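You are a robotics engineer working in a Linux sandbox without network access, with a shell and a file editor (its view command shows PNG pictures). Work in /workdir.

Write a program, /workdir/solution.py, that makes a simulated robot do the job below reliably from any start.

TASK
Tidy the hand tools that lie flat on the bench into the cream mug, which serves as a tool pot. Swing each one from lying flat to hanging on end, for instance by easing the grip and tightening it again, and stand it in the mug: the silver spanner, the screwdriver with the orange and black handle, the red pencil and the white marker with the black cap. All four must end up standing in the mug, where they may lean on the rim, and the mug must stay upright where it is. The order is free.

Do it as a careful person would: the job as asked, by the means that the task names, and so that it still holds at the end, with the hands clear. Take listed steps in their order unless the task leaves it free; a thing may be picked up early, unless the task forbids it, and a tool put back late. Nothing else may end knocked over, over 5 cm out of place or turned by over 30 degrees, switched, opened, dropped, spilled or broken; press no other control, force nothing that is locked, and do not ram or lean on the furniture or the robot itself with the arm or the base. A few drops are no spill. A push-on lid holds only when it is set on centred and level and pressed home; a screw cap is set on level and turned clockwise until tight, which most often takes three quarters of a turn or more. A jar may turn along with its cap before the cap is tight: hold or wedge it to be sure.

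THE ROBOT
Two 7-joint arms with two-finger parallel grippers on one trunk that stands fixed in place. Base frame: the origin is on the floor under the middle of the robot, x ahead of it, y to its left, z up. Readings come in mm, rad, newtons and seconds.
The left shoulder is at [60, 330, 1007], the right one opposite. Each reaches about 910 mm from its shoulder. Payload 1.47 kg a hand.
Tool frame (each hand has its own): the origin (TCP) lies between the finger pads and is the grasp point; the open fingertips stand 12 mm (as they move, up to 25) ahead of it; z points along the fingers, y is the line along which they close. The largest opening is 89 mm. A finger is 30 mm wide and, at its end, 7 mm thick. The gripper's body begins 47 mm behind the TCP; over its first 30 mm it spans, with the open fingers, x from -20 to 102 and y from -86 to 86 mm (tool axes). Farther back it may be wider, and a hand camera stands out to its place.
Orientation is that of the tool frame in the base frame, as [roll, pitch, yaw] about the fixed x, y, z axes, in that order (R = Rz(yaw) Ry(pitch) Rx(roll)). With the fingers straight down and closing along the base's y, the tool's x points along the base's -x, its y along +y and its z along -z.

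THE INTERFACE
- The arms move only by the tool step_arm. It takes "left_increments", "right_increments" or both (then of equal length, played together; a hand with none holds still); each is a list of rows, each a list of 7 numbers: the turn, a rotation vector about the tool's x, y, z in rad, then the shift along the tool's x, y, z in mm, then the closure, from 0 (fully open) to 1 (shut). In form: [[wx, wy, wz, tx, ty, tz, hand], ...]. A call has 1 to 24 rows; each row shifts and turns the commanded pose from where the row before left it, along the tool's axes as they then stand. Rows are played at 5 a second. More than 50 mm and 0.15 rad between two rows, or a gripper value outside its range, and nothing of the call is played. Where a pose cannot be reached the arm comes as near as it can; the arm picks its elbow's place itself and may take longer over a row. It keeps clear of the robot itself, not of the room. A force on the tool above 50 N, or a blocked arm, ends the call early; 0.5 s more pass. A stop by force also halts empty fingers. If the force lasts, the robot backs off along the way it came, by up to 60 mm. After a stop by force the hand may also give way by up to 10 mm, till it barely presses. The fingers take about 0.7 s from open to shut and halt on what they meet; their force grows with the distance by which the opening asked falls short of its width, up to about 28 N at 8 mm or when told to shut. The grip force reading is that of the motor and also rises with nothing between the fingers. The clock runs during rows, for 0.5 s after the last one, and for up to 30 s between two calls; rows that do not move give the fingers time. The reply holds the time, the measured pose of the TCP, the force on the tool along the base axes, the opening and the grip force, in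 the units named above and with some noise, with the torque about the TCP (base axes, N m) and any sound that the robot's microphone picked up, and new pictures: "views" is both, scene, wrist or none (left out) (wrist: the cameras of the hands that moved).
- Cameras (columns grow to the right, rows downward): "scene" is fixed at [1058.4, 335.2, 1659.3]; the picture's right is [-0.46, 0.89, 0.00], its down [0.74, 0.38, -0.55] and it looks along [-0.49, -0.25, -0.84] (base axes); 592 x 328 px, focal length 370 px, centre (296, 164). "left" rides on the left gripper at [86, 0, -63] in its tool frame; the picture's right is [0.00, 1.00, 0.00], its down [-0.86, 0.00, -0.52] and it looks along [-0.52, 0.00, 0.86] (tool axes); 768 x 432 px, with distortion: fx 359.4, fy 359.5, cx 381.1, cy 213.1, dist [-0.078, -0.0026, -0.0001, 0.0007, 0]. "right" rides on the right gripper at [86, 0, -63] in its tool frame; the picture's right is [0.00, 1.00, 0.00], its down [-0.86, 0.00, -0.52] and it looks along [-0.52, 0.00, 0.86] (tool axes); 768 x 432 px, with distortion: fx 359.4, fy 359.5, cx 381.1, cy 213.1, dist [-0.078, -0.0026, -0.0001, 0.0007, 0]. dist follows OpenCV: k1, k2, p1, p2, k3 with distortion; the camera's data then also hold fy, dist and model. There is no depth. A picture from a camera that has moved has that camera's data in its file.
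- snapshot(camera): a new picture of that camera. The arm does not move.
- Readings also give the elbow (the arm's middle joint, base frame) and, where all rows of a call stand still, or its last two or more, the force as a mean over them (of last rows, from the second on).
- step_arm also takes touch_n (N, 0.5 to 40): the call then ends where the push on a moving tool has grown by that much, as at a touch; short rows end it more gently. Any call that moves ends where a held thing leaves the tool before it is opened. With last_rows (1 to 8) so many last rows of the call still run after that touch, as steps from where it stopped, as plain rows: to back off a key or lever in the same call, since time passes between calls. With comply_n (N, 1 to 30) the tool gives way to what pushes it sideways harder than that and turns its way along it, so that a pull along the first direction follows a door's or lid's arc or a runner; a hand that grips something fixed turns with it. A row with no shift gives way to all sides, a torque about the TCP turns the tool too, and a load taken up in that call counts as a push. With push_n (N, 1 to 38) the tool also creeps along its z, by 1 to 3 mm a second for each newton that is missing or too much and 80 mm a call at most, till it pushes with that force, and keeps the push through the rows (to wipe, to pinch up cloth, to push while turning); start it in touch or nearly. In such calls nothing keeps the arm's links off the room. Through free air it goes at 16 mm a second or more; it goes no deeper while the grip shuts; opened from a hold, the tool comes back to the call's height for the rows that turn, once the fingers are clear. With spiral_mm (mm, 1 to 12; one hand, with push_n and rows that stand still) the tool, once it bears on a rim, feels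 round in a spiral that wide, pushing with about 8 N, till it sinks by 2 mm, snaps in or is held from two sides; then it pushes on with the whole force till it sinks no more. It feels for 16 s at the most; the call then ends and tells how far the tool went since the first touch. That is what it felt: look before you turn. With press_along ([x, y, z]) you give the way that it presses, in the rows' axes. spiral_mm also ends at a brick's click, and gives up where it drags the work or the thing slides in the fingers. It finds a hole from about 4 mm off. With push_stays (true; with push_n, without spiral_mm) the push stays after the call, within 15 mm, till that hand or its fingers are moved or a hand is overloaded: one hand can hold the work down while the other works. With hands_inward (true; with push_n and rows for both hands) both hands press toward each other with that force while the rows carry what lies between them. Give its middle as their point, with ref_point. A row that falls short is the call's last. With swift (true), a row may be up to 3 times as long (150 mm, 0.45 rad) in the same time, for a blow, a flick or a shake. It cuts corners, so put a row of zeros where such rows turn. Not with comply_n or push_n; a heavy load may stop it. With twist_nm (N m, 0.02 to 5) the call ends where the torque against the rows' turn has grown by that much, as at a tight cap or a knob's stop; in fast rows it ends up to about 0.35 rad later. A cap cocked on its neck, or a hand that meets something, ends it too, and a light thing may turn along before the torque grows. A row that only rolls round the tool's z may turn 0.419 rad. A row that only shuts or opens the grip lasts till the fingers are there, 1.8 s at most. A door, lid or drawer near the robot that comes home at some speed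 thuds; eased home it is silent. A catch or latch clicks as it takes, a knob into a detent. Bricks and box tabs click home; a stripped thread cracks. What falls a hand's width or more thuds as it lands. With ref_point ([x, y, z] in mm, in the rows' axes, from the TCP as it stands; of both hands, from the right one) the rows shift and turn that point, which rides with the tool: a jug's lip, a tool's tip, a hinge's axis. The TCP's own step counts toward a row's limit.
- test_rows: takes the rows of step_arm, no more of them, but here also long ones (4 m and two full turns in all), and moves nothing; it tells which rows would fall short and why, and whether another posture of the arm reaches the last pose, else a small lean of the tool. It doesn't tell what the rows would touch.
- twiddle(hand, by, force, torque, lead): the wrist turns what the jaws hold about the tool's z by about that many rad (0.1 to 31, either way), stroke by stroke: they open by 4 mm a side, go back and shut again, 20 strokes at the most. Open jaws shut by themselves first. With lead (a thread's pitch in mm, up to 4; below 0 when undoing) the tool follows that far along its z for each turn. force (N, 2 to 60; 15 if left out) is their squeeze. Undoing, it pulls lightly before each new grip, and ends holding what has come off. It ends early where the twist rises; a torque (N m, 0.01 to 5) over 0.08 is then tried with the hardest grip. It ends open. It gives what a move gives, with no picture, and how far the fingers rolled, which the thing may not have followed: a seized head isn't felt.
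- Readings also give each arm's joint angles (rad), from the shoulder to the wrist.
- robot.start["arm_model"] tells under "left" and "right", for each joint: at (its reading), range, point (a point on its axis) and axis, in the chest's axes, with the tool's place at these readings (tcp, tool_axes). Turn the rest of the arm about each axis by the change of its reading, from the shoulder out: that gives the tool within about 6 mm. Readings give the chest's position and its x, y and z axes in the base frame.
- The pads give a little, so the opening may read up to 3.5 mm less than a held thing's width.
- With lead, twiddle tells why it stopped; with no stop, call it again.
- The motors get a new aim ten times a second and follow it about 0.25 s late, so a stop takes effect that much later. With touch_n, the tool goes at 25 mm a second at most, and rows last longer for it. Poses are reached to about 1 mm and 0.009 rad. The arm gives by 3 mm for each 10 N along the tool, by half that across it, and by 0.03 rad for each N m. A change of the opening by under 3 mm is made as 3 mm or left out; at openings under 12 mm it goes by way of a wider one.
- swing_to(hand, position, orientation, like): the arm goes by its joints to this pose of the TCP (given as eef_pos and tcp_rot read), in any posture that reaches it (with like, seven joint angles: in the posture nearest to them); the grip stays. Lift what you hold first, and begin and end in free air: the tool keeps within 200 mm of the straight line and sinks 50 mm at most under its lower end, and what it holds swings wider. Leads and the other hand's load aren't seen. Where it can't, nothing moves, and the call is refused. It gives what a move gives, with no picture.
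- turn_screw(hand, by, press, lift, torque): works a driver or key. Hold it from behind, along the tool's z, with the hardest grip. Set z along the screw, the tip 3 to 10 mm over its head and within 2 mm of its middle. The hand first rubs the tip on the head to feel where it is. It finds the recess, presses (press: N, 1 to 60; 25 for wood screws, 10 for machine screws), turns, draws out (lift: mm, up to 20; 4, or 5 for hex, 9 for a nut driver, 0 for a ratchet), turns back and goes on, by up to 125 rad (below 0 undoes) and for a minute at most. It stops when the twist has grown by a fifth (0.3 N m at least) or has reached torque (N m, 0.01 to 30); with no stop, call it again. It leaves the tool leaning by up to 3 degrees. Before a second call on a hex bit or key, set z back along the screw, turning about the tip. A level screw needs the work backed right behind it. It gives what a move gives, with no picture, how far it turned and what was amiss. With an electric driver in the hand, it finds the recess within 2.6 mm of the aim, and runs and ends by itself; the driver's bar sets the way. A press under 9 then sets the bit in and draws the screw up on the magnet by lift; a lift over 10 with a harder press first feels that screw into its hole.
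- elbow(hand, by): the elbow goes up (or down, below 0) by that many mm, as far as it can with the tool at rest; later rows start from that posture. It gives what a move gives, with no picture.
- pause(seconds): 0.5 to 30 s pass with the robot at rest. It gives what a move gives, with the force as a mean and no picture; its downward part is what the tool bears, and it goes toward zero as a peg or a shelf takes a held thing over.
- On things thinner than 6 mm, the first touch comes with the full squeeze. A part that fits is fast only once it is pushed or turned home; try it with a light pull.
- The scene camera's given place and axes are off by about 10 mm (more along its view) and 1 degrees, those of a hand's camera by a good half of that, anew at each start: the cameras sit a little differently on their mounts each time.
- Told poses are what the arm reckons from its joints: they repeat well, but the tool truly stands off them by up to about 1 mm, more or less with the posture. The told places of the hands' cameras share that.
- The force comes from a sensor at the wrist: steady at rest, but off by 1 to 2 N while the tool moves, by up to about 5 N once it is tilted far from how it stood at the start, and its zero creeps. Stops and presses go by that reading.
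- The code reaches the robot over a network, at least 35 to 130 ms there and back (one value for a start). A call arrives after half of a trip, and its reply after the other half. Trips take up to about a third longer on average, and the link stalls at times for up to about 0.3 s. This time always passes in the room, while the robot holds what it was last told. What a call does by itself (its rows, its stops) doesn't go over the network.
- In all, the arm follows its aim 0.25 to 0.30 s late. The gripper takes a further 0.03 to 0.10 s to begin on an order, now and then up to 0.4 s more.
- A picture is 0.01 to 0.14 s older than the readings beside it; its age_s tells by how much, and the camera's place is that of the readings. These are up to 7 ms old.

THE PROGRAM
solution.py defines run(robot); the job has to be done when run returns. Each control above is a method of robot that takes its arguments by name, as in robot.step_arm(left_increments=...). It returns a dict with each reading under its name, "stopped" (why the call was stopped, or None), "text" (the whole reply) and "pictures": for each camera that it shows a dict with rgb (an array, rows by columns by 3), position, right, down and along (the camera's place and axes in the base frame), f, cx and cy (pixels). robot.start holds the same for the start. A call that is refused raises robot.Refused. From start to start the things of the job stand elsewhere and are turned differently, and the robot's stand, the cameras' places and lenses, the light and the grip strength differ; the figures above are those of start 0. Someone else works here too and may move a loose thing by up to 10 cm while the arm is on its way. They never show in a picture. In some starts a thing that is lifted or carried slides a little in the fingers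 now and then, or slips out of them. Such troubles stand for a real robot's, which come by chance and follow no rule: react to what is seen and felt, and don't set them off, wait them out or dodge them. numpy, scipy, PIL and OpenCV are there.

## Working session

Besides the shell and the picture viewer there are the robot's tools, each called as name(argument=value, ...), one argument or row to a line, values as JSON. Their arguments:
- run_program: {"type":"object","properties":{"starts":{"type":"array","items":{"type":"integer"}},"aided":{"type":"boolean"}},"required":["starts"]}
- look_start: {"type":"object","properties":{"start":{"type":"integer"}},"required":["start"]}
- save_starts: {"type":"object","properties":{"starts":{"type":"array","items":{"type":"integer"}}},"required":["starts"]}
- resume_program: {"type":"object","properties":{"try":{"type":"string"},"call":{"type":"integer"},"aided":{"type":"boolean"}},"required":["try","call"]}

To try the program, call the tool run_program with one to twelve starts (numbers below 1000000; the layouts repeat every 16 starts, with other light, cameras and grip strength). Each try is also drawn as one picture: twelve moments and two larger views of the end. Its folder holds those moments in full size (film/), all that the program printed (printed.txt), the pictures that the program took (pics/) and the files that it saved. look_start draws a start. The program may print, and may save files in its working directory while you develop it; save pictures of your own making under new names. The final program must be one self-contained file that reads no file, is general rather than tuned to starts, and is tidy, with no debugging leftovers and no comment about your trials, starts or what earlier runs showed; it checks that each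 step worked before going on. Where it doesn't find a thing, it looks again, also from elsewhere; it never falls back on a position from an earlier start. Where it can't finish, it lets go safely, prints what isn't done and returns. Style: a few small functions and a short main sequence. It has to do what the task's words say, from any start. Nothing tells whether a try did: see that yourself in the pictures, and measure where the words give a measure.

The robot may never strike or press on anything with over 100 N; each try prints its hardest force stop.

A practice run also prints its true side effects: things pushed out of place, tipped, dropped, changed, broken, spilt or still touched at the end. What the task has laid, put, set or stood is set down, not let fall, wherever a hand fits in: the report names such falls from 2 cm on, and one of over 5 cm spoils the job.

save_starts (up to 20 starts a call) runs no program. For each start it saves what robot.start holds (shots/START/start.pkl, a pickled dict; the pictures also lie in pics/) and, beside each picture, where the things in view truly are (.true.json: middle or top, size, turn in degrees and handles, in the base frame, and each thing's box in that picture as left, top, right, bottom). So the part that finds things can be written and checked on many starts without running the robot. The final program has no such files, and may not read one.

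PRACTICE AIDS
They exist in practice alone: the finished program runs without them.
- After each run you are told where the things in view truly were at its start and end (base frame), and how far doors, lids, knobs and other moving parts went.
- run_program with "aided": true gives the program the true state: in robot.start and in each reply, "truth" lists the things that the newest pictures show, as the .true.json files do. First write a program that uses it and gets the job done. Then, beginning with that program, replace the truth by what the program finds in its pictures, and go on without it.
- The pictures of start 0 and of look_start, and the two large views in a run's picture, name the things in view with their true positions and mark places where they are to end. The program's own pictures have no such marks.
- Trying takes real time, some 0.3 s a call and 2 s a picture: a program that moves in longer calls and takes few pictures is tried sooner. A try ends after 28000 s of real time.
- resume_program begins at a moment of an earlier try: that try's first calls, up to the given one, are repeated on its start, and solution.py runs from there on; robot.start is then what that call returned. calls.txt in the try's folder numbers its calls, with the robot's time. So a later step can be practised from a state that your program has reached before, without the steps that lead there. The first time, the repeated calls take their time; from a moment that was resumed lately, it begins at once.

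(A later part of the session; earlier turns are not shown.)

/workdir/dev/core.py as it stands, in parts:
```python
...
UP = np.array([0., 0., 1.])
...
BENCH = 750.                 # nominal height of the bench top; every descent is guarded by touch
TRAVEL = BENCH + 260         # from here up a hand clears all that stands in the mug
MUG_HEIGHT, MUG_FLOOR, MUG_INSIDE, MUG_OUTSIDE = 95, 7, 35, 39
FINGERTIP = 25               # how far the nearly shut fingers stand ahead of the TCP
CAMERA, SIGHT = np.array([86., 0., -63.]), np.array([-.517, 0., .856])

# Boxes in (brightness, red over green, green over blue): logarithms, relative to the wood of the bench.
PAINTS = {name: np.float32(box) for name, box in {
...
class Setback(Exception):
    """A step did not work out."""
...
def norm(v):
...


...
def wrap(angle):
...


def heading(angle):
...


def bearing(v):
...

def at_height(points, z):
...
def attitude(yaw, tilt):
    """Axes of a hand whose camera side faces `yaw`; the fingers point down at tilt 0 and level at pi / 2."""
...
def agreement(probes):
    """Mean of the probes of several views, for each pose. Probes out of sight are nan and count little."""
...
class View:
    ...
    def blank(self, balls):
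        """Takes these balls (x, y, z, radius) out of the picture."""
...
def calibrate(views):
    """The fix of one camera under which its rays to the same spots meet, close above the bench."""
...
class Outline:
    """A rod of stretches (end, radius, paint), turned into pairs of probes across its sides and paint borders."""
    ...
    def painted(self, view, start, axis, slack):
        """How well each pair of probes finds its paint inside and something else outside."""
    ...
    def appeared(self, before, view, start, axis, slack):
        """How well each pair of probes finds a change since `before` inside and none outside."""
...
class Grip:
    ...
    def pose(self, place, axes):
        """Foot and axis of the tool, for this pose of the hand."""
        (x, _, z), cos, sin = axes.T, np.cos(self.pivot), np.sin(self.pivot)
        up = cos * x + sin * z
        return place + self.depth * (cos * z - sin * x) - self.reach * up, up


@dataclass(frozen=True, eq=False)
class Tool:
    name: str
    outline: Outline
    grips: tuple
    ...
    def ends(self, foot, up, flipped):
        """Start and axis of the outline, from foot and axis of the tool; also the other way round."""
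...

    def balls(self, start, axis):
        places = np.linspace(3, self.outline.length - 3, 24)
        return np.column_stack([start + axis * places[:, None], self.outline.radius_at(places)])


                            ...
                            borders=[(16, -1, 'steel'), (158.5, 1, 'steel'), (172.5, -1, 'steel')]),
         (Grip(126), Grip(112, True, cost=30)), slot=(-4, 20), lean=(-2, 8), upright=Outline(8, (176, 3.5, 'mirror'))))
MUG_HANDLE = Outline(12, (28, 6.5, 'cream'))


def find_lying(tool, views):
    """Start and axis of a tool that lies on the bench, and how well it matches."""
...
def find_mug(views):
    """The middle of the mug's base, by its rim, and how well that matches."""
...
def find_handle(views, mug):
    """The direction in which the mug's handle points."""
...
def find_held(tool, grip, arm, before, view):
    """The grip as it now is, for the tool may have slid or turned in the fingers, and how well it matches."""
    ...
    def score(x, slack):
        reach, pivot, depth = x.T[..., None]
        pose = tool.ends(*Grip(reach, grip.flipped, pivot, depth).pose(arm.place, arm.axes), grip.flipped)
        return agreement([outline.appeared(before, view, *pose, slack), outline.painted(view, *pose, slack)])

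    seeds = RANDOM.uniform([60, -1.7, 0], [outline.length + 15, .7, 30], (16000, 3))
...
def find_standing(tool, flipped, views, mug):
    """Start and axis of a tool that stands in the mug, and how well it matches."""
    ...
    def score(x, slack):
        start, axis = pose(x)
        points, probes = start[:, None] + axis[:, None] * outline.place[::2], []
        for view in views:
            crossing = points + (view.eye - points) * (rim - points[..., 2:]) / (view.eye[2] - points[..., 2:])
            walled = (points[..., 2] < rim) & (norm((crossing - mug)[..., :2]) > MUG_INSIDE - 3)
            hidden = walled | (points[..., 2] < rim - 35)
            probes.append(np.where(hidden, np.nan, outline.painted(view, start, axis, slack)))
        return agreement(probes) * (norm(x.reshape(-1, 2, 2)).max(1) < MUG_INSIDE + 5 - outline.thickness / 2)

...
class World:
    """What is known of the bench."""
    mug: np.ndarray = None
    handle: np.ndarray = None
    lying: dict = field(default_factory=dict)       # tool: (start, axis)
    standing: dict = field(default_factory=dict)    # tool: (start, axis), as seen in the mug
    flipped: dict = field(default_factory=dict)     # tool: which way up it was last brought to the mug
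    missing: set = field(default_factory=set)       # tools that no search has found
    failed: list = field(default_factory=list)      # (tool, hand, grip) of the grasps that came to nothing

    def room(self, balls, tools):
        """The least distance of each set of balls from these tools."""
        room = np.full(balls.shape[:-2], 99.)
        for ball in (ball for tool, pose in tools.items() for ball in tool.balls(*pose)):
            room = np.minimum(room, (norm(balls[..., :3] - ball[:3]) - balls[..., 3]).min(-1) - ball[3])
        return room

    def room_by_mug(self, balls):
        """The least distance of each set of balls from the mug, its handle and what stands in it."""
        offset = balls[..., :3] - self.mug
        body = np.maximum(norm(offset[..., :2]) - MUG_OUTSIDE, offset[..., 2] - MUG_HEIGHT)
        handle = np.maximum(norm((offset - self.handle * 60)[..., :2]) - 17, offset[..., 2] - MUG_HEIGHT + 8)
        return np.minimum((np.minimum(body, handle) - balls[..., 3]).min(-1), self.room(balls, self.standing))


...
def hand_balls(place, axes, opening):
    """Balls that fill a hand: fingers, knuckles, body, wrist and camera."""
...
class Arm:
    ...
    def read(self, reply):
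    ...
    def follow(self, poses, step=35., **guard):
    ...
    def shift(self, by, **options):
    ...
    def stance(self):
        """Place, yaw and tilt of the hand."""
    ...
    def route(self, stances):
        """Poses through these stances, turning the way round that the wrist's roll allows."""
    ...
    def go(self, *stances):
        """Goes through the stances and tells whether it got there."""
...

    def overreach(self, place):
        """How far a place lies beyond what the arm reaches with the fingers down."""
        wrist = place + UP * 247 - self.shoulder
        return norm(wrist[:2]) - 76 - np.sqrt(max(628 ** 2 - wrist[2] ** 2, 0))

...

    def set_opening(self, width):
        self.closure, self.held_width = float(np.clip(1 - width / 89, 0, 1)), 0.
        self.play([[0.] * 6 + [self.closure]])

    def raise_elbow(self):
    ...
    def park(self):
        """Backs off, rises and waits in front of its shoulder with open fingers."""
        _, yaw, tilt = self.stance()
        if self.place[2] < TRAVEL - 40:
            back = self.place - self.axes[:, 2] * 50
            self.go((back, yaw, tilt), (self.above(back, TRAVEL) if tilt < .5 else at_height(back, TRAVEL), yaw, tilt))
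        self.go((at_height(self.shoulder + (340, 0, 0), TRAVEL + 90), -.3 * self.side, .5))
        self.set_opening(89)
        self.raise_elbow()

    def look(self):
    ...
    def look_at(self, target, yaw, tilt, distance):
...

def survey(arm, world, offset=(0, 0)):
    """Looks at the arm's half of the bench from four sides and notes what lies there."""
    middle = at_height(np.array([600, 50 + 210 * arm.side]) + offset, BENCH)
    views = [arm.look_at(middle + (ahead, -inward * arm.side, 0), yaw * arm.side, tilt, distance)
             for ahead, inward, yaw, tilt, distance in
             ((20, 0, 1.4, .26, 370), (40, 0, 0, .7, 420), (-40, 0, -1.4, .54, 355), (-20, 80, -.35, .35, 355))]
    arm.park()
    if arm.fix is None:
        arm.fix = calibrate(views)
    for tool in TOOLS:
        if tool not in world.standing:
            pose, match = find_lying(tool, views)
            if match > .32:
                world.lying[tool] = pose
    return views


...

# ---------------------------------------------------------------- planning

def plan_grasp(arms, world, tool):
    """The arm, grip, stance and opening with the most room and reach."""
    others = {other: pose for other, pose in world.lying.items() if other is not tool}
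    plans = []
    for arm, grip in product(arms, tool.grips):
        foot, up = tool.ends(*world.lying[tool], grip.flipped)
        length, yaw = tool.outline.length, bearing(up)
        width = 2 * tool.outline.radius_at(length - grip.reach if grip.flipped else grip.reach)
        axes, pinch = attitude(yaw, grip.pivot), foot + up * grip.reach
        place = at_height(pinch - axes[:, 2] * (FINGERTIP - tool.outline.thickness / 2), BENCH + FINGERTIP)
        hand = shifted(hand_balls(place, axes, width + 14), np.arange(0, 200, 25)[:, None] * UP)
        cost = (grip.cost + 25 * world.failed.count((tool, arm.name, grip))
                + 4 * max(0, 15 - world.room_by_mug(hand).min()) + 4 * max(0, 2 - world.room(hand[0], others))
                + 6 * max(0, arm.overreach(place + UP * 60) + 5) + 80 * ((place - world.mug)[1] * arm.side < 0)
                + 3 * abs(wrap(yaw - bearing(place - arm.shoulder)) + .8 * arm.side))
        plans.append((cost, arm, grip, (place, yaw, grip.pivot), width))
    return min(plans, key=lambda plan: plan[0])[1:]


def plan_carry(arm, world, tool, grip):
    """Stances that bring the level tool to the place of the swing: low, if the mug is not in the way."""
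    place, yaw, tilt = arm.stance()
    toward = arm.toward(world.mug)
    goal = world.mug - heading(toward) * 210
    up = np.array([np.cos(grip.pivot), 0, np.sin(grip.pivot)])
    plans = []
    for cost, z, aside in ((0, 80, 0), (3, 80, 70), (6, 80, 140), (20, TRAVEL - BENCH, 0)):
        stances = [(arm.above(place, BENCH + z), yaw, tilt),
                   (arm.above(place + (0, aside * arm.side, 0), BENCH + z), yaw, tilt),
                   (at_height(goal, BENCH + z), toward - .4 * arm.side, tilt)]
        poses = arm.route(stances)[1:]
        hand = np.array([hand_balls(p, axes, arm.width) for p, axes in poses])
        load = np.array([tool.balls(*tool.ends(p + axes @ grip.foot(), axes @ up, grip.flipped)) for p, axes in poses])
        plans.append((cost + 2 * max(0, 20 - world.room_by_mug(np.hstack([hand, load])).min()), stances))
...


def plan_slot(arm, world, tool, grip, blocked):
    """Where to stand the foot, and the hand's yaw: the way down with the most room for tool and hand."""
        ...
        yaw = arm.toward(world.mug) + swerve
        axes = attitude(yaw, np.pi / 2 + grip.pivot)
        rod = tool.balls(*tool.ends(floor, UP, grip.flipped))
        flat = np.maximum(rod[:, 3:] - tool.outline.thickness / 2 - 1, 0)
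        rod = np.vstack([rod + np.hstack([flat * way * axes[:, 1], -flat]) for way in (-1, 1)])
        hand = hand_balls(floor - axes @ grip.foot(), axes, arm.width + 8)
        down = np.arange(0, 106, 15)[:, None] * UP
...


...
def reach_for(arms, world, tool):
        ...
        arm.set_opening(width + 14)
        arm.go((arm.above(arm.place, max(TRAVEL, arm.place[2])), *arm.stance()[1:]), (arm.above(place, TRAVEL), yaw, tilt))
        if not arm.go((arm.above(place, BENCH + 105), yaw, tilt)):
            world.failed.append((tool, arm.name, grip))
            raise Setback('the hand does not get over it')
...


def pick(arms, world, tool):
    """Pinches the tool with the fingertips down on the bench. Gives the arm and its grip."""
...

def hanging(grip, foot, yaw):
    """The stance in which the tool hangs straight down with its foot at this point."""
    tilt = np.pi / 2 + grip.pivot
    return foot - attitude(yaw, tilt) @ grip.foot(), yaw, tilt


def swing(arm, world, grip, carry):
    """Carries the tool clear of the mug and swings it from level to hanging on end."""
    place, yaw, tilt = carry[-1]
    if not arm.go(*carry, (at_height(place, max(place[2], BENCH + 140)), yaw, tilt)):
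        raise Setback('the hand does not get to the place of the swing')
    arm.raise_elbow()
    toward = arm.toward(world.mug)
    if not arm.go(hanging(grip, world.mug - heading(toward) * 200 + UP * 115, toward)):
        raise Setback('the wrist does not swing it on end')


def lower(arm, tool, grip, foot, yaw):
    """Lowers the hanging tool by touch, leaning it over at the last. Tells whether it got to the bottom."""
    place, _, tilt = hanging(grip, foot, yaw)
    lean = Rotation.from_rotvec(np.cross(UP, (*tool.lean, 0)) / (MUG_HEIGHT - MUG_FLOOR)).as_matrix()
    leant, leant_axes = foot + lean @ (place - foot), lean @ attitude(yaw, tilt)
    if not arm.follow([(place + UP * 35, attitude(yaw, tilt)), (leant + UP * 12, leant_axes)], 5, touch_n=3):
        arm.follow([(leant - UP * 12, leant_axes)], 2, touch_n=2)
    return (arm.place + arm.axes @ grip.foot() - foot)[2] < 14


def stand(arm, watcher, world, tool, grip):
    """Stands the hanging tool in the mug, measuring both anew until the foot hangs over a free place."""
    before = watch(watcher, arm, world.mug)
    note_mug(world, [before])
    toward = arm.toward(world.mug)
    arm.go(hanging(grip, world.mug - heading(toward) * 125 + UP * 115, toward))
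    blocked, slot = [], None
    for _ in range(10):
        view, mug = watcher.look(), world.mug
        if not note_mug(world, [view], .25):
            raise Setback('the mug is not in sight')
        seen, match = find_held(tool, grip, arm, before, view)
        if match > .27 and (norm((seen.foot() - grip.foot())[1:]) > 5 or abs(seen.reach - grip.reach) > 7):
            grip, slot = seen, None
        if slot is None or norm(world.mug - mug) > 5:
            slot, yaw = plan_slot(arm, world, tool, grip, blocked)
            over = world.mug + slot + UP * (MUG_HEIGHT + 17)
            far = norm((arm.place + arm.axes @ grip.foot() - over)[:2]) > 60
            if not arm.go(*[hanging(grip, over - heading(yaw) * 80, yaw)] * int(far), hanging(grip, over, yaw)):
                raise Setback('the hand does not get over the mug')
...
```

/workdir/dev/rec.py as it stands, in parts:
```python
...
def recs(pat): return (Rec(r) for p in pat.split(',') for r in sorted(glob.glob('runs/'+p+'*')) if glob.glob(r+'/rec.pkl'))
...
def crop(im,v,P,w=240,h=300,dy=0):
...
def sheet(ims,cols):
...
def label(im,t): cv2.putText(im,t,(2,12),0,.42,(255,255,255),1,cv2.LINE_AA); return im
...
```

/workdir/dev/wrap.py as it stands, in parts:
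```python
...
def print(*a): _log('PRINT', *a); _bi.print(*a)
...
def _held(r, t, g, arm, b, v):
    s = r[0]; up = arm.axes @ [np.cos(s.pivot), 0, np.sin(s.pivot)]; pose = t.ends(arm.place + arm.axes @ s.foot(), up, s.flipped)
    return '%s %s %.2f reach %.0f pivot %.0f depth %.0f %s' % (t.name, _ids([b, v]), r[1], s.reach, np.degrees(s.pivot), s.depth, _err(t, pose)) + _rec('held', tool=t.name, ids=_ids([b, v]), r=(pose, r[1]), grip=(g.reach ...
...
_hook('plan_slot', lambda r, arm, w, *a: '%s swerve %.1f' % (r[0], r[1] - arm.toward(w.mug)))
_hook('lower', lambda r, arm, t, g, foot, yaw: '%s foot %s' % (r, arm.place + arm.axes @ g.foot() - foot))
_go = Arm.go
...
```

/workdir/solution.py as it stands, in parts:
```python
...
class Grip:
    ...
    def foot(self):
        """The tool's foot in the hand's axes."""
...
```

```bash
cd /workdir; grep -n -B16 -A6 'PRINT pencil' runs/007_start1/log.txt | cut -c1-190; grep -n 'find_lying pencil' runs/007_start1/log.txt | cut -c1-150| head; grep -n -B4 -A6 SHORT runs/007_start0/log.txt | cut -c1-170
```

```text
113- 98  183.4       elbow r [ 401 -330 1099] w 88.7 q [-0.4 -0.9  0.2  2.5  0.4  1.1 -0.7] elb 1236 F [-0.  0.  0.]  
114- 98  183.4 find_mug [19, 20, 21] 0.58 [680.1  73.2 750. ] err [ 0.4 -1.1] (0.3s)
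115- 98  183.4 find_handle 116 true 116.0 (0.0s)
116- 98  183.4 find_standing marker [19, 20, 21] 0.45 mid [702.  81. 837.] ax [ -4.  -2. 100.] err [3.2 1.8 3.1] (0.6s)
117- 98  183.4 find_standing screwdriver [19, 20, 21] 0.34 mid [667.  63. 860.] ax [ -0.   1. 100.] err [1.5 1.9 1.7] (1.1s)
118- 98  183.4 plan_grasp left (147, True) [688.3 361.9 775. ] yaw -135 (0.0s)
119- 99  186.3       step_ l [ 401  330 1100] w 21.1 q [-0.1 -0.9 -0.   2.5  0.2  1.  -0.5] elb 1239 F [ 0. -0.  0.]  
120-100  190.4       step_ l [ 689  361 1009] w 21.1 q [ 0.1  0.6 -0.2  1.1  0.1  1.5 -2.5] elb 1221 F [ 0.  0. -1.]  
121-101  192.0       step_ l [688 362 856] w 21.1 q [ 0.1  0.6 -0.2  1.5  0.1  1.  -2.5] elb 1210 F [0. 0. 1.]  
122-102  192.0 find_lying pencil [22] 0.94 mid [730. 404. 754.] ax [71. 71.  0.] err [-0.8 -2.4  0. ] (0.3s)
123-102  192.0 plan_grasp left (147, True) [688.2 361.5 775. ] yaw -134 (0.0s)
124-103  193.5       step_ l [688 362 820] w 21.1 q [ 0.1  0.7 -0.1  1.5  0.1  1.  -2.5] elb 1197 F [ 0. -0.  0.]  
125-104  195.7       step_ l [688 361 784] w 21.1 q [ 0.1  0.8 -0.2  1.5  0.1  0.9 -2.5] elb 1184 F [0. 0. 0.]  
126-105  197.9       step_ l [688 361 775] w 21.1 q [ 0.1  0.8 -0.2  1.5  0.1  0.9 -2.5] elb 1181 F [0. 0. 1.] STOP stopped in row 8 (left hand): the force on the tool changed  
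127-106  198.9       step_ l [688 361 775] w 0.0 q [ 0.1  0.8 -0.2  1.5  0.1  0.9 -2.5] elb 1181 F [ 0. -0.  0.]  
128-107  199.9       step_ l [688 361 775] w 20.7 q [ 0.1  0.8 -0.2  1.5  0.1  0.9 -2.5] elb 1181 F [ 0. -0.  0.]  
129:107  199.9 PRINT pencil: the fingers did not close on it
130-108  202.2       step_ l [ 688  362 1011] w 20.7 q [ 0.   0.6 -0.1  1.1  0.1  1.4 -2.4] elb 1223 F [ 0. -0.  0.]  
131-109  206.2       step_ l [ 400  330 1099] w 20.7 q [-0.1 -0.9 -0.   2.5  0.2  1.  -0.5] elb 1238 F [-0. -1. -0.]  
132-110  207.6       step_ l [ 400  330 1099] w 88.7 q [-0.1 -0.9 -0.   2.5  0.2  1.  -0.5] elb 1238 F [ 0. -1. -0.]  
133-111  208.5       elbow l [ 400  330 1099] w 88.7 q [-0.1 -0.9 -0.   2.5  0.2  1.  -0.5] elb 1238 F [ 0. -1. -0.]  
134-112  209.3       step_ r [ 400 -330 1100] w 88.7 q [-0.4 -0.9  0.2  2.5  0.4  1.1 -0.7] elb 1234 F [-0.  0.  0.]  
135-113  210.1       step_ r [ 400 -330 1101] w 88.7 q [-0.4 -0.9  0.2  2.5  0.4  1.1 -0.7] elb 1235 F [-0.  0.  0.]  
15: 15   32.3 find_lying pencil [0, 1, 2, 3] 0.80 mid [730. 404. 754.] ax [71. 71.  0.] err [-0.5 -2.1  0. ] (1.1s)
28: 27   58.6 find_lying pencil [4, 5, 6, 7] 0.07 mid [ 591. -158.  754.] ax [ 21. -98.   0.] err [-140.4 -564.4    0. ] (1.0s)
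122:102  192.0 find_lying pencil [22] 0.94 mid [730. 404. 754.] ax [71. 71.  0.] err [-0.8 -2.4  0. ] (0.3s)
144:125  228.9 find_lying pencil [23, 24, 25, 26] 0.85 mid [676. 381. 754.] ax [73. 68.  0.] err [-1.1 -2.1  0. ] (1.0s)
150:129  237.5 find_lying pencil [27] 0.96 mid [675. 379. 754.] ax [73. 68.  0.] err [-2.4 -3.8  0. ] (0.3s)
77- 65  129.9 find_lying screwdriver [15] 0.53 mid [613. -81. 766.] ax [ 96. -27.   0.] err [ 2.5 17.1 -0.5] (0.4s)
78- 65  129.9 plan_grasp right (129, False) [639.6 -88.5 775. ] yaw -15 (0.0s)
79- 66  131.3       step_ r [636 -56 854] w 20.4 q [0.3 0.9 0.1 1.1 0.  1.4 0.7] elb 1161 F [-0. -0. -0.]  
80- 67  133.0       step_ r [ 635  -56 1003] w 20.4 q [0.4 1.  0.1 0.4 0.  1.9 0.8] elb 1129 F [-0. -0. -0.]  
81: 67  133.0 SHORT right [ 640.  -89. 1010.] [-16. -11.] by [-4. 32. -7.] 2.0
82- 68  134.9       step_ r [639 -89 855] w 20.4 q [0.3 0.8 0.1 1.2 0.  1.3 0.6] elb 1173 F [-0. -0. -1.]  
83- 69  134.9 find_lying screwdriver [16] 0.49 mid [ 612. -105.  766.] ax [ 96. -28.   0.] err [2.6 1.4 0.5] (0.4s)
84- 69  134.9 plan_grasp right (129, False) [ 638.6 -112.6  775. ] yaw -16 (0.0s)
85- 70  136.3       step_ r [639 -89 855] w 20.4 q [0.3 0.8 0.1 1.2 0.  1.3 0.6] elb 1173 F [-0. -0. -0.]  
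86- 71  138.2       step_ r [ 638 -113 1010] w 20.4 q [0.3 0.8 0.1 0.8 0.  1.7 0.6] elb 1182 F [-1. -0.  0.]  
87- 72  140.1       step_ r [ 638 -114  854] w 20.4 q [0.2 0.8 0.1 1.2 0.  1.3 0.6] elb 1182 F [-0. -0. -1.]  
```

```bash
cd /workdir; python3 - <<'E'
s=open('dev/core.py').read()
def rep(a,b,n=1):
    global s
    assert s.count(a)==n,(a,s.count(a))
    s=s.replace(a,b)
rep('''         (Grip(126), Grip(112, True, cost=30)), slot=(-4, 20), lean=(-2, 8), upright=Outline(8, (176, 3.5, 'mirror'))))
''','''         (Grip(126), Grip(112, True, cost=30)), slot=(-4, 20), lean=(-2, 8),
         upright=Outline(8, (154, 3.7, 'mirror'), (162, 7, 'steel'), (169, 7.5, 'steel'), (176, 7, 'steel'))))
''')
rep('''            walled = (points[..., 2] < rim) & (norm((crossing - mug)[..., :2]) > MUG_INSIDE - 3)
            hidden = walled | (points[..., 2] < rim - 35)
''','''            beyond, sunk = norm((crossing - mug)[..., :2]) - MUG_INSIDE, rim - points[..., 2]
            hidden = (beyond > -3) & ((beyond < 6) | (sunk > 0)) | (sunk > 35)
''')
i=s.index('    standing: dict = field'); j=s.index('    def room(self')
s=s[:i]+'''    standing: dict = field(default_factory=dict)    # tool: (start, axis), as last known in the mug
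    flipped: dict = field(default_factory=dict)     # tool: which way up it was last brought to the mug
    done: set = field(default_factory=set)          # tools that the last look showed in the mug
    missing: set = field(default_factory=set)       # tools that no search has found
    failed: list = field(default_factory=list)      # (tool, hand, grip) of the grasps that came to nothing

'''+s[j:]
i=s.index('    def overreach'); j=s.index('    def set_opening')
s=s[:i]+'''    def overreach(self, place, yaw, tilt):
        """How far a stance lies beyond the arm's reach."""
        wrist = place - attitude(yaw, tilt)[:, 2] * 247 - self.shoulder
        return norm(wrist[:2]) - 76 - np.sqrt(max(628 ** 2 - wrist[2] ** 2, 0))

    def above(self, stance, z):
        """The stance at height z that is nearest above this one and in reach."""
        place, yaw, tilt = at_height(stance[0], z), *stance[1:]
        return place - heading(bearing(place - self.shoulder)) * max(0, self.overreach(place, yaw, tilt)), yaw, tilt

'''+s[j:]
rep('''            back = self.place - self.axes[:, 2] * 50
            self.go((back, yaw, tilt), (self.above(back, TRAVEL) if tilt < .5 else at_height(back, TRAVEL), yaw, tilt))
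''','''            back = self.place - self.axes[:, 2] * 50, yaw, tilt
            self.go(back, self.above(back, TRAVEL))
''')
i=s.index('def survey'); j=s.index('# ---------------------------------------------------------------- planning')
s=s[:i]+'''def survey(arm, world, offset):
    """Looks at the arm's half of the bench from four sides and notes what lies there."""
    middle = np.array([600 + offset[0], 50 + (210 + offset[1]) * arm.side, BENCH])
    views = [arm.look_at(middle + (ahead, -inward * arm.side, 0), yaw * arm.side, tilt, distance)
             for ahead, inward, yaw, tilt, distance in
             ((20, 0, 1.4, .26, 370), (40, 0, 0, .7, 420), (-40, 0, -1.4, .54, 355), (-20, 80, -.35, .35, 355))]
    arm.park()
    if arm.fix is None:
        arm.fix = calibrate(views)
    for tool in (tool for tool in TOOLS if tool not in world.done):
        pose, match = find_lying(tool, views)
        if match > .32:
            world.lying[tool] = pose
            world.standing.pop(tool, None)
    return views


def note_mug(world, views, least):
    """Finds the mug anew. Tells by how much it has moved, or None if it is not seen."""
    mug, match = find_mug(views)
    if match > least:
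        moved, world.mug = mug - world.mug, mug
        world.standing = {tool: (start + moved, axis) for tool, (start, axis) in world.standing.items()}
        return norm(moved)


def watch(watcher, arm, mug):
    """A side view of the mug and of the place where the other arm's tool hangs before it."""
    target = mug + UP * 140 - heading(arm.toward(mug)) * 60
    return watcher.look_at(target, bearing(mug - watcher.shoulder) + .25 * watcher.side, 1.4, 300)


def inspect(arm, watcher, world, swerve=0.):
    """Looks at the mug from three sides and notes which tools stand in it, and how."""
    views = [watch(watcher, arm, world.mug)]
    watcher.park()
    views += [arm.look_at(world.mug + UP * 125, arm.toward(world.mug) + swerve, tilt, 280) for tilt in (1.2, .6)]
    arm.park()
    if note_mug(world, views, .25) is None:
        raise Setback('the mug is not where it was')
    world.handle, world.done = find_handle(views, world.mug), set()
    for tool in (tool for tool in TOOLS if tool in world.flipped and tool not in world.lying):
        pose, match = find_standing(tool, world.flipped[tool], views, world.mug)
        if match > .25:
            world.standing[tool] = pose
            world.done.add(tool)
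            for view in views:
                view.blank(tool.balls(*pose))


def search_mug(arms, world):
    """Surveys the bench, from ever other places, until the mug is found."""
    for offset in VANTAGES:
        views = [view for arm in arms for view in survey(arm, world, offset)]
        if note_mug(world, views, .18) is not None:
            world.handle = find_handle(views, world.mug)
            return True
    return False


def search_tool(arms, world, tool):
    """Looks for a tool from ever other places: on the bench and, if it has been there, in the mug."""
    for i, offset in enumerate(VANTAGES):
        for arm in arms:
            survey(arm, world, offset)
            if tool in world.lying:
                return
        if tool in world.flipped:
            inspect(arms[i % 2], arms[1 - i % 2], world, (.35, .35, -.35)[i])
            if tool in world.done:
                return
    world.missing.add(tool)


'''+s[j:]
rep('''CAMERA, SIGHT = np.array([86., 0., -63.]), np.array([-.517, 0., .856])
''','''CAMERA, SIGHT = np.array([86., 0., -63.]), np.array([-.517, 0., .856])
VANTAGES = (0, 0), (-90, -70), (40, 90)      # how far each further survey is shifted, ahead and outward
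''')
rep('''    mug: np.ndarray = None
''','''    mug: np.ndarray = field(default_factory=lambda: np.zeros(3))
''')
rep("6 * max(0, arm.overreach(place + UP * 60) + 5) + 80","6 * max(0, arm.overreach(place + UP * 60, yaw, grip.pivot) + 5) + 80")
i=s.index('def plan_carry'); j=s.index('def plan_slot')
s=s[:i]+'''def plan_carry(arm, world, tool, grip):
    """Stances that bring the level tool to the place of the swing: low, if the mug is not in the way."""
    place, yaw, tilt = arm.stance()
    toward, plans = arm.toward(world.mug), []
    for cost, z, aside in ((0, BENCH + 80, 0), (3, BENCH + 80, 70), (6, BENCH + 80, 140), (20, TRAVEL, 0)):
        stances = [arm.above((place, yaw, tilt), z), arm.above((place + (0, aside * arm.side, 0), yaw, tilt), z),
                   arm.above((world.mug - heading(toward) * 240, toward - .4 * arm.side, tilt), z)]
        balls = np.array([np.vstack([hand_balls(*pose, arm.width), tool.held(grip, *pose)])
                          for pose in arm.route(stances)[1:]])
        plans.append((cost + 2 * max(0, 20 - world.room_by_mug(balls).min()), stances))
    return min(plans, key=lambda plan: plan[0])[1]


'''+s[j:]
rep("tool.held(grip, *pose)","tool.balls(*tool.held(grip, *pose))")
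rep('''    def balls(self, start, axis):
''','''    def held(self, grip, place, axes):
        """Start and axis of the outline in a hand that has this pose."""
        return self.ends(*grip.pose(place, axes), grip.flipped)

    def balls(self, start, axis):
''')
rep("pose = tool.ends(*Grip(reach, grip.flipped, pivot, depth).pose(arm.place, arm.axes), grip.flipped)","pose = tool.held(Grip(reach, grip.flipped, pivot, depth), arm.place, arm.axes)")
rep('''        axes = attitude(yaw, np.pi / 2 + grip.pivot)
        rod =''','''        place, _, tilt = hanging(grip, floor, yaw)
        axes = attitude(yaw, tilt)
        rod =''')
rep("hand_balls(floor - axes @ grip.foot(), axes, arm.width + 8)","hand_balls(place, axes, arm.width + 8)")
i=s.index('def hanging'); j=s.index('def swing')
s=s[:i]+s[j:]
rep('''def plan_grasp(''','''def hanging(grip, foot, yaw):
    """The stance in which the tool hangs straight down with its foot at this point."""
    return foot + UP * grip.reach - heading(yaw) * grip.depth, yaw, np.pi / 2 + grip.pivot


def beside(arm, world, grip, distance):
    """The stance in which the tool hangs this far before the mug, its foot higher than the rim."""
    toward = arm.toward(world.mug)
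    return hanging(grip, world.mug - heading(toward) * distance + UP * (MUG_HEIGHT + 20), toward)


def plan_grasp(''')
rep('''        arm.go((arm.above(arm.place, max(TRAVEL, arm.place[2])), *arm.stance()[1:]), (arm.above(place, TRAVEL), yaw, tilt))
        if not arm.go((arm.above(place, BENCH + 105), yaw, tilt)):
''','''        arm.go(arm.above(arm.stance(), max(TRAVEL, arm.place[2])), arm.above((place, yaw, tilt), TRAVEL))
        if not arm.go(arm.above((place, yaw, tilt), BENCH + 105)):
''')
i=s.index('def swing'); 
s=s[:i]+'''def swing(arm, world, grip, carry):
    """Carries the tool clear of the mug and swings it from level to hanging on end."""
    if not arm.go(*carry, arm.above(carry[-1], max(carry[-1][0][2], BENCH + 140))):
        raise Setback('the hand does not get to the place of the swing')
    arm.raise_elbow()
    if not arm.go(beside(arm, world, grip, 240)):
        raise Setback('the wrist does not swing it on end')


def straighten(arm, watcher, world, tool, grip, before):
    """Corrects the hand until the tool is seen to hang straight down. Gives the grip as it truly is."""
    for distance in (165, 135, 180, 150):
        arm.go(beside(arm, world, grip, distance))
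        seen, match = find_held(tool, grip, arm, before, watcher.look())
        if match > .27:
            if grip.agrees(seen):
                return grip
            if seen.reach < MUG_HEIGHT:
                raise Setback('it is held too low to reach the bottom of the mug')
            grip = seen
    raise Setback('it is not seen to hang straight')


def lower(arm, tool, grip, foot, yaw):
    """Lowers the hanging tool by touch, leaning it over at the last. Tells whether it got to the bottom."""
    place, _, tilt = hanging(grip, foot, yaw)
    lean = Rotation.from_rotvec(np.cross(UP, (*tool.lean, 0)) / (MUG_HEIGHT - MUG_FLOOR)).as_matrix()
    leant, leant_axes = foot + lean @ (place - foot), lean @ attitude(yaw, tilt)
    if not arm.follow([(place + UP * 35, attitude(yaw, tilt)), (leant + UP * 12, leant_axes)], 5, touch_n=3):
        arm.follow([(leant - UP * 16, leant_axes)], 2, touch_n=2)
    return (grip.pose(arm.place, arm.axes)[0] - foot)[2] < 14


def let_go(arm, world, tool, grip, yaw):
    """Eases the fingers off the standing tool and draws them away sideways."""
    world.standing[tool] = tool.held(grip, arm.place, arm.axes)
    arm.set_opening(arm.width + 12)
    arm.shift(-heading(yaw) * 40 + UP * 4, step=8)
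    arm.shift(-heading(yaw) * 70 + UP * 120)
    arm.set_opening(89)


def stand(arm, watcher, world, tool, grip):
    """Stands the hanging tool in the mug, measuring both anew while the foot hangs over a free place."""
    before = watch(watcher, arm, world.mug)
    if note_mug(world, [before], .25) is None:
        raise Setback('the mug is not in sight')
    grip, blocked = straighten(arm, watcher, world, tool, grip, before), []
    world.flipped[tool] = grip.flipped
    for _ in range(7):
        slot, yaw = plan_slot(arm, world, tool, grip, blocked)
        over = world.mug + slot + UP * (MUG_HEIGHT + 17)
        far = norm((grip.pose(arm.place, arm.axes)[0] - over)[:2]) > 70
        if not arm.go(*[hanging(grip, over - heading(yaw) * 80, yaw)] * int(far), hanging(grip, over, yaw)):
            raise Setback('the hand does not get over the mug')
        view = watcher.look()
        seen, match = find_held(tool, grip, arm, before, view)
        if match > .27 and not grip.agrees(seen):
            grip, blocked = seen, []
        elif (note_mug(world, [view], .25) or 0) < 5:
            if lower(arm, tool, grip, over - UP * (MUG_HEIGHT + 17 - MUG_FLOOR), yaw):
                return let_go(arm, world, tool, grip, yaw)
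            arm.go(hanging(grip, over, yaw))
            blocked.append(slot)
    raise Setback('it does not go down in the mug')


def lay_back(arm, carry, start):
    """Takes the tool back the way it came and sets it down."""
    z = arm.place[2]
    clear = [arm.above(arm.stance(), max(z, TRAVEL + 20))] if arm.stance()[2] > .5 else []
    arm.go(*clear, arm.above(carry[-1], max(z, BENCH + 140)), *carry[::-1])
    arm.follow([(start[0] - UP * 3, attitude(*start[1:]))], 4, touch_n=8)
    arm.set_opening(arm.width + 14)


def tidy(arms, world, tool):
    """One attempt at taking a tool from the bench to the mug."""
    arm, grip = pick(arms, world, tool)
    watcher = arms[1 - arms.index(arm)]
    start, carry = arm.stance(), plan_carry(arm, world, tool, grip)
    try:
        swing(arm, world, grip, carry)
        stand(arm, watcher, world, tool, grip)
    finally:
        if arm.held_width:
            lay_back(arm, carry, start)
    inspect(arm, watcher, world)


def run(robot):
    arms, world = [Arm(robot, 'left'), Arm(robot, 'right')], World()
    for arm in arms:
        _, yaw, tilt = arm.stance()
        arm.go((at_height(arm.shoulder + (320, 0, 0), TRAVEL + 110), yaw + 1.2 * arm.side, tilt))
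    if not search_mug(arms, world):
        return print('Nothing is done: the mug was not found.')
    for tool in [tool for tool in TOOLS for _ in range(4)] * 2:
        try:
            if tool not in world.done | world.missing | set(world.lying):
                search_tool(arms, world, tool)
            if tool in world.lying:
                tidy(arms, world, tool)
        except (Setback, robot.Refused) as trouble:
            print(f'{tool.name}: {trouble}')
            world.lying.pop(tool, None)
            for arm in sorted(arms, key=lambda arm: arm.place[2]):
                arm.park()
    undone = [tool.name for tool in TOOLS if tool not in world.done]
    print(f'Not seen standing in the mug: {", ".join(undone)}.' if undone else 'All four tools stand in the mug.')
'''
rep('''        return place + self.depth * (cos * z - sin * x) - self.reach * up, up
''','''        return place + self.depth * (cos * z - sin * x) - self.reach * up, up

    def agrees(self, other):
        """Whether both grips put the foot at about the same place, and the tool at about the same slant."""
        (foot, up), (other_foot, other_up) = (grip.pose(0, np.eye(3)) for grip in (self, other))
        return norm(np.cross(other_foot - foot, up)) < 5 and abs((other_foot - foot) @ up) < 7 and up @ other_up > .99
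''')
open('dev/core.py','w').write(s)
w=open('dev/wrap.py').read()
w=w.replace("s = r[0]; up = arm.axes @ [np.cos(s.pivot), 0, np.sin(s.pivot)]; pose = t.ends(arm.place + arm.axes @ s.foot(), up, s.flipped)","s = r[0]; pose = t.held(s, arm.place, arm.axes)")
w=w.replace("arm.place + arm.axes @ g.foot() - foot","g.pose(arm.place, arm.axes)[0] - foot")
open('dev/wrap.py','w').write(w)
E
grep -n 'foot()' dev/core.py; python3 -c "
import sys; sys.path.insert(0,'dev')
from core import *
g=Grip(150,False,-.7,25); p,y,t=hanging(g,np.array([600.,0,800]),.7); print(g.pose(p,attitude(y,t)))
"; python3 dev/t2.py 007 | grep spanner; cat dev/core.py dev/wrap.py > solution.py; python3 -m pyflakes dev/core.py
```

```text
(array([ 6.00000000e+02, -8.32667268e-15,  8.00000000e+02]), array([5.55111512e-17, 5.55111512e-17, 1.00000000e+00]))
007_start0 #33 spanner     0.35 (old 0.37, empty 0.19) reach 114 pivot  -1 depth 21 err(hand) [ 6.6 -1.8 -2.1] 0.9s
007_start0 #34 spanner     0.28 (old 0.31, empty 0.14) reach 108 pivot  -3 depth 23 err(hand) [12.7 -1.5  0.4] 1.0s
007_start0 #35 spanner     0.34 (old 0.36, empty 0.13) reach 123 pivot  -2 depth 22 err(hand) [-2.7 -1.   1.2] 0.4s
007_start1 #36 spanner     0.34 (old 0.39, empty 0.17) reach 124 pivot   1 depth 22 err(hand) [-0.6 -1.1 -0.8] 0.9s
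007_start1 #37 spanner     0.32 (old 0.38, empty 0.14) reach  99 pivot   0 depth 22 err(hand) [24.3 -0.9 -0.1] 1.0s
007_start4 #63 spanner     0.34 (old 0.39, empty 0.15) reach 115 pivot  -1 depth 19 err(hand) [ 9.7 -0.8 -1.6] 0.9s
007_start4 #64 spanner     0.23 (old 0.24, empty 0.14) reach  88 pivot   2 depth 22 err(hand) [34.7 -0.7  0.2] 1.0s
007_start6 #31 spanner     0.34 (old 0.34, empty 0.17) reach 123 pivot  -0 depth 18 err(hand) [ 0.9 -0.1 -2.8] 0.9s
007_start6 #32 spanner     0.32 (old 0.37, empty 0.18) reach 115 pivot  -1 depth 21 err(hand) [ 9.  -0.6 -0.6] 1.0s
python3.13: No module named pyflakes
```

```bash
cd /workdir; cat > tmp/x.py <<'E'
import sys; sys.path.insert(0,'dev')
from rec import *
ims=[]
for R in recs('007'):
    for c in R.calls:
        if c['kind']=='held' and c['tool']=='spanner':
            v=R.view(c['ids'][1]); im=v.picture['rgb'][...,::-1].copy(); pose=c['r'][0]
            ims.append(label(cv2.resize(crop(im,v,pose[0]+pose[1]*70,110,290),None,fx=2,fy=2,interpolation=cv2.INTER_CUBIC),R.name))
sheet(ims,9)
E
python3 tmp/x.py
```

```text
(no output)
```

View /workdir/tmp/a.png

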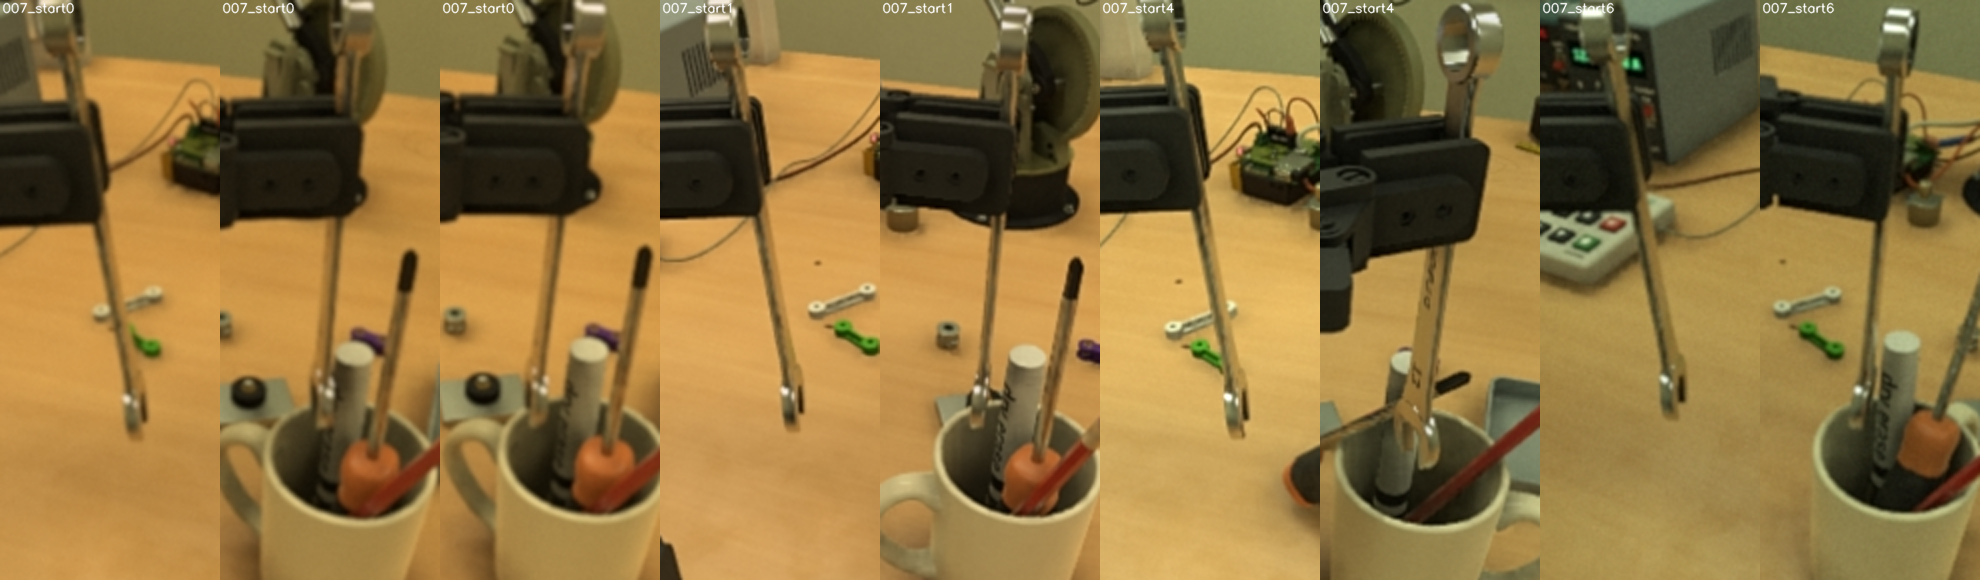

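```bash
cd /workdir; python3 - <<'E'
s=open('dev/core.py').read()
def rep(a,b,n=1):
    global s
    assert s.count(a)==n,(a,s.count(a))
    s=s.replace(a,b)
rep("upright=Outline(8, (154, 3.7, 'mirror'), (162, 7, 'steel'), (169, 7.5, 'steel'), (176, 7, 'steel'))))",
"upright=Outline(8, (8, 5, 'mirror'), (20, 6, 'mirror'), (154, 3.7, 'mirror'), (162, 7, 'steel'),\n                         (169, 7.5, 'steel'), (176, 7, 'steel'))))")
rep('''        return agreement([outline.appeared(before, view, *pose, slack), outline.painted(view, *pose, slack)])
''','''        looks = agreement([outline.appeared(before, view, *pose, slack), outline.painted(view, *pose, slack)])
        return looks - .0015 * np.maximum(grip.reach - x[:, 0], 0)      # things seldom slide upward
''')
rep("target = mug + UP * 140 - heading(arm.toward(mug)) * 60","target = mug + UP * 160 - heading(arm.toward(mug)) * 60")
rep("+ .25 * watcher.side, 1.4, 300)","+ .25 * watcher.side, 1.4, 320)")
rep("arm.follow([(leant - UP * 16, leant_axes)], 2, touch_n=2)","arm.follow([(leant - UP * 30, leant_axes)], 2, touch_n=2)")
open('dev/core.py','w').write(s)
E
python3 dev/t2.py 007 | grep spanner; cat dev/core.py dev/wrap.py > solution.py
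```

```text
007_start0 #33 spanner     0.32 (old 0.37, empty 0.15) reach 123 pivot  -2 depth 20 err(hand) [-2.  -1.8 -2.1] 0.9s
007_start0 #34 spanner     0.28 (old 0.31, empty 0.11) reach 123 pivot  -3 depth 23 err(hand) [-2.7 -1.5  1.2] 0.9s
007_start0 #35 spanner     0.34 (old 0.36, empty 0.12) reach 123 pivot  -2 depth 22 err(hand) [-2.5 -1.   1.2] 0.5s
007_start1 #36 spanner     0.31 (old 0.39, empty 0.15) reach 124 pivot   1 depth 22 err(hand) [-0.4 -1.1 -0.7] 1.0s
007_start1 #37 spanner     0.31 (old 0.38, empty 0.12) reach 128 pivot  -0 depth 21 err(hand) [-4.5 -0.9 -0.6] 0.9s
007_start4 #63 spanner     0.32 (old 0.39, empty 0.12) reach 128 pivot  -1 depth 19 err(hand) [-3.1 -0.8 -1.6] 0.9s
007_start4 #64 spanner     0.22 (old 0.24, empty 0.09) reach 118 pivot  -1 depth 19 err(hand) [ 5.2 -0.7 -2. ] 0.9s
007_start6 #31 spanner     0.35 (old 0.34, empty 0.14) reach 123 pivot  -0 depth 18 err(hand) [ 0.5 -0.1 -2.8] 0.9s
007_start6 #32 spanner     0.31 (old 0.37, empty 0.12) reach 126 pivot  -1 depth 21 err(hand) [-1.5 -0.6 -0.4] 0.7s
```

```bash
cd /workdir; sed -i 's/match > \.27/match > .22/' dev/core.py; cat dev/core.py dev/wrap.py > solution.py
```

```text
(no output)
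```

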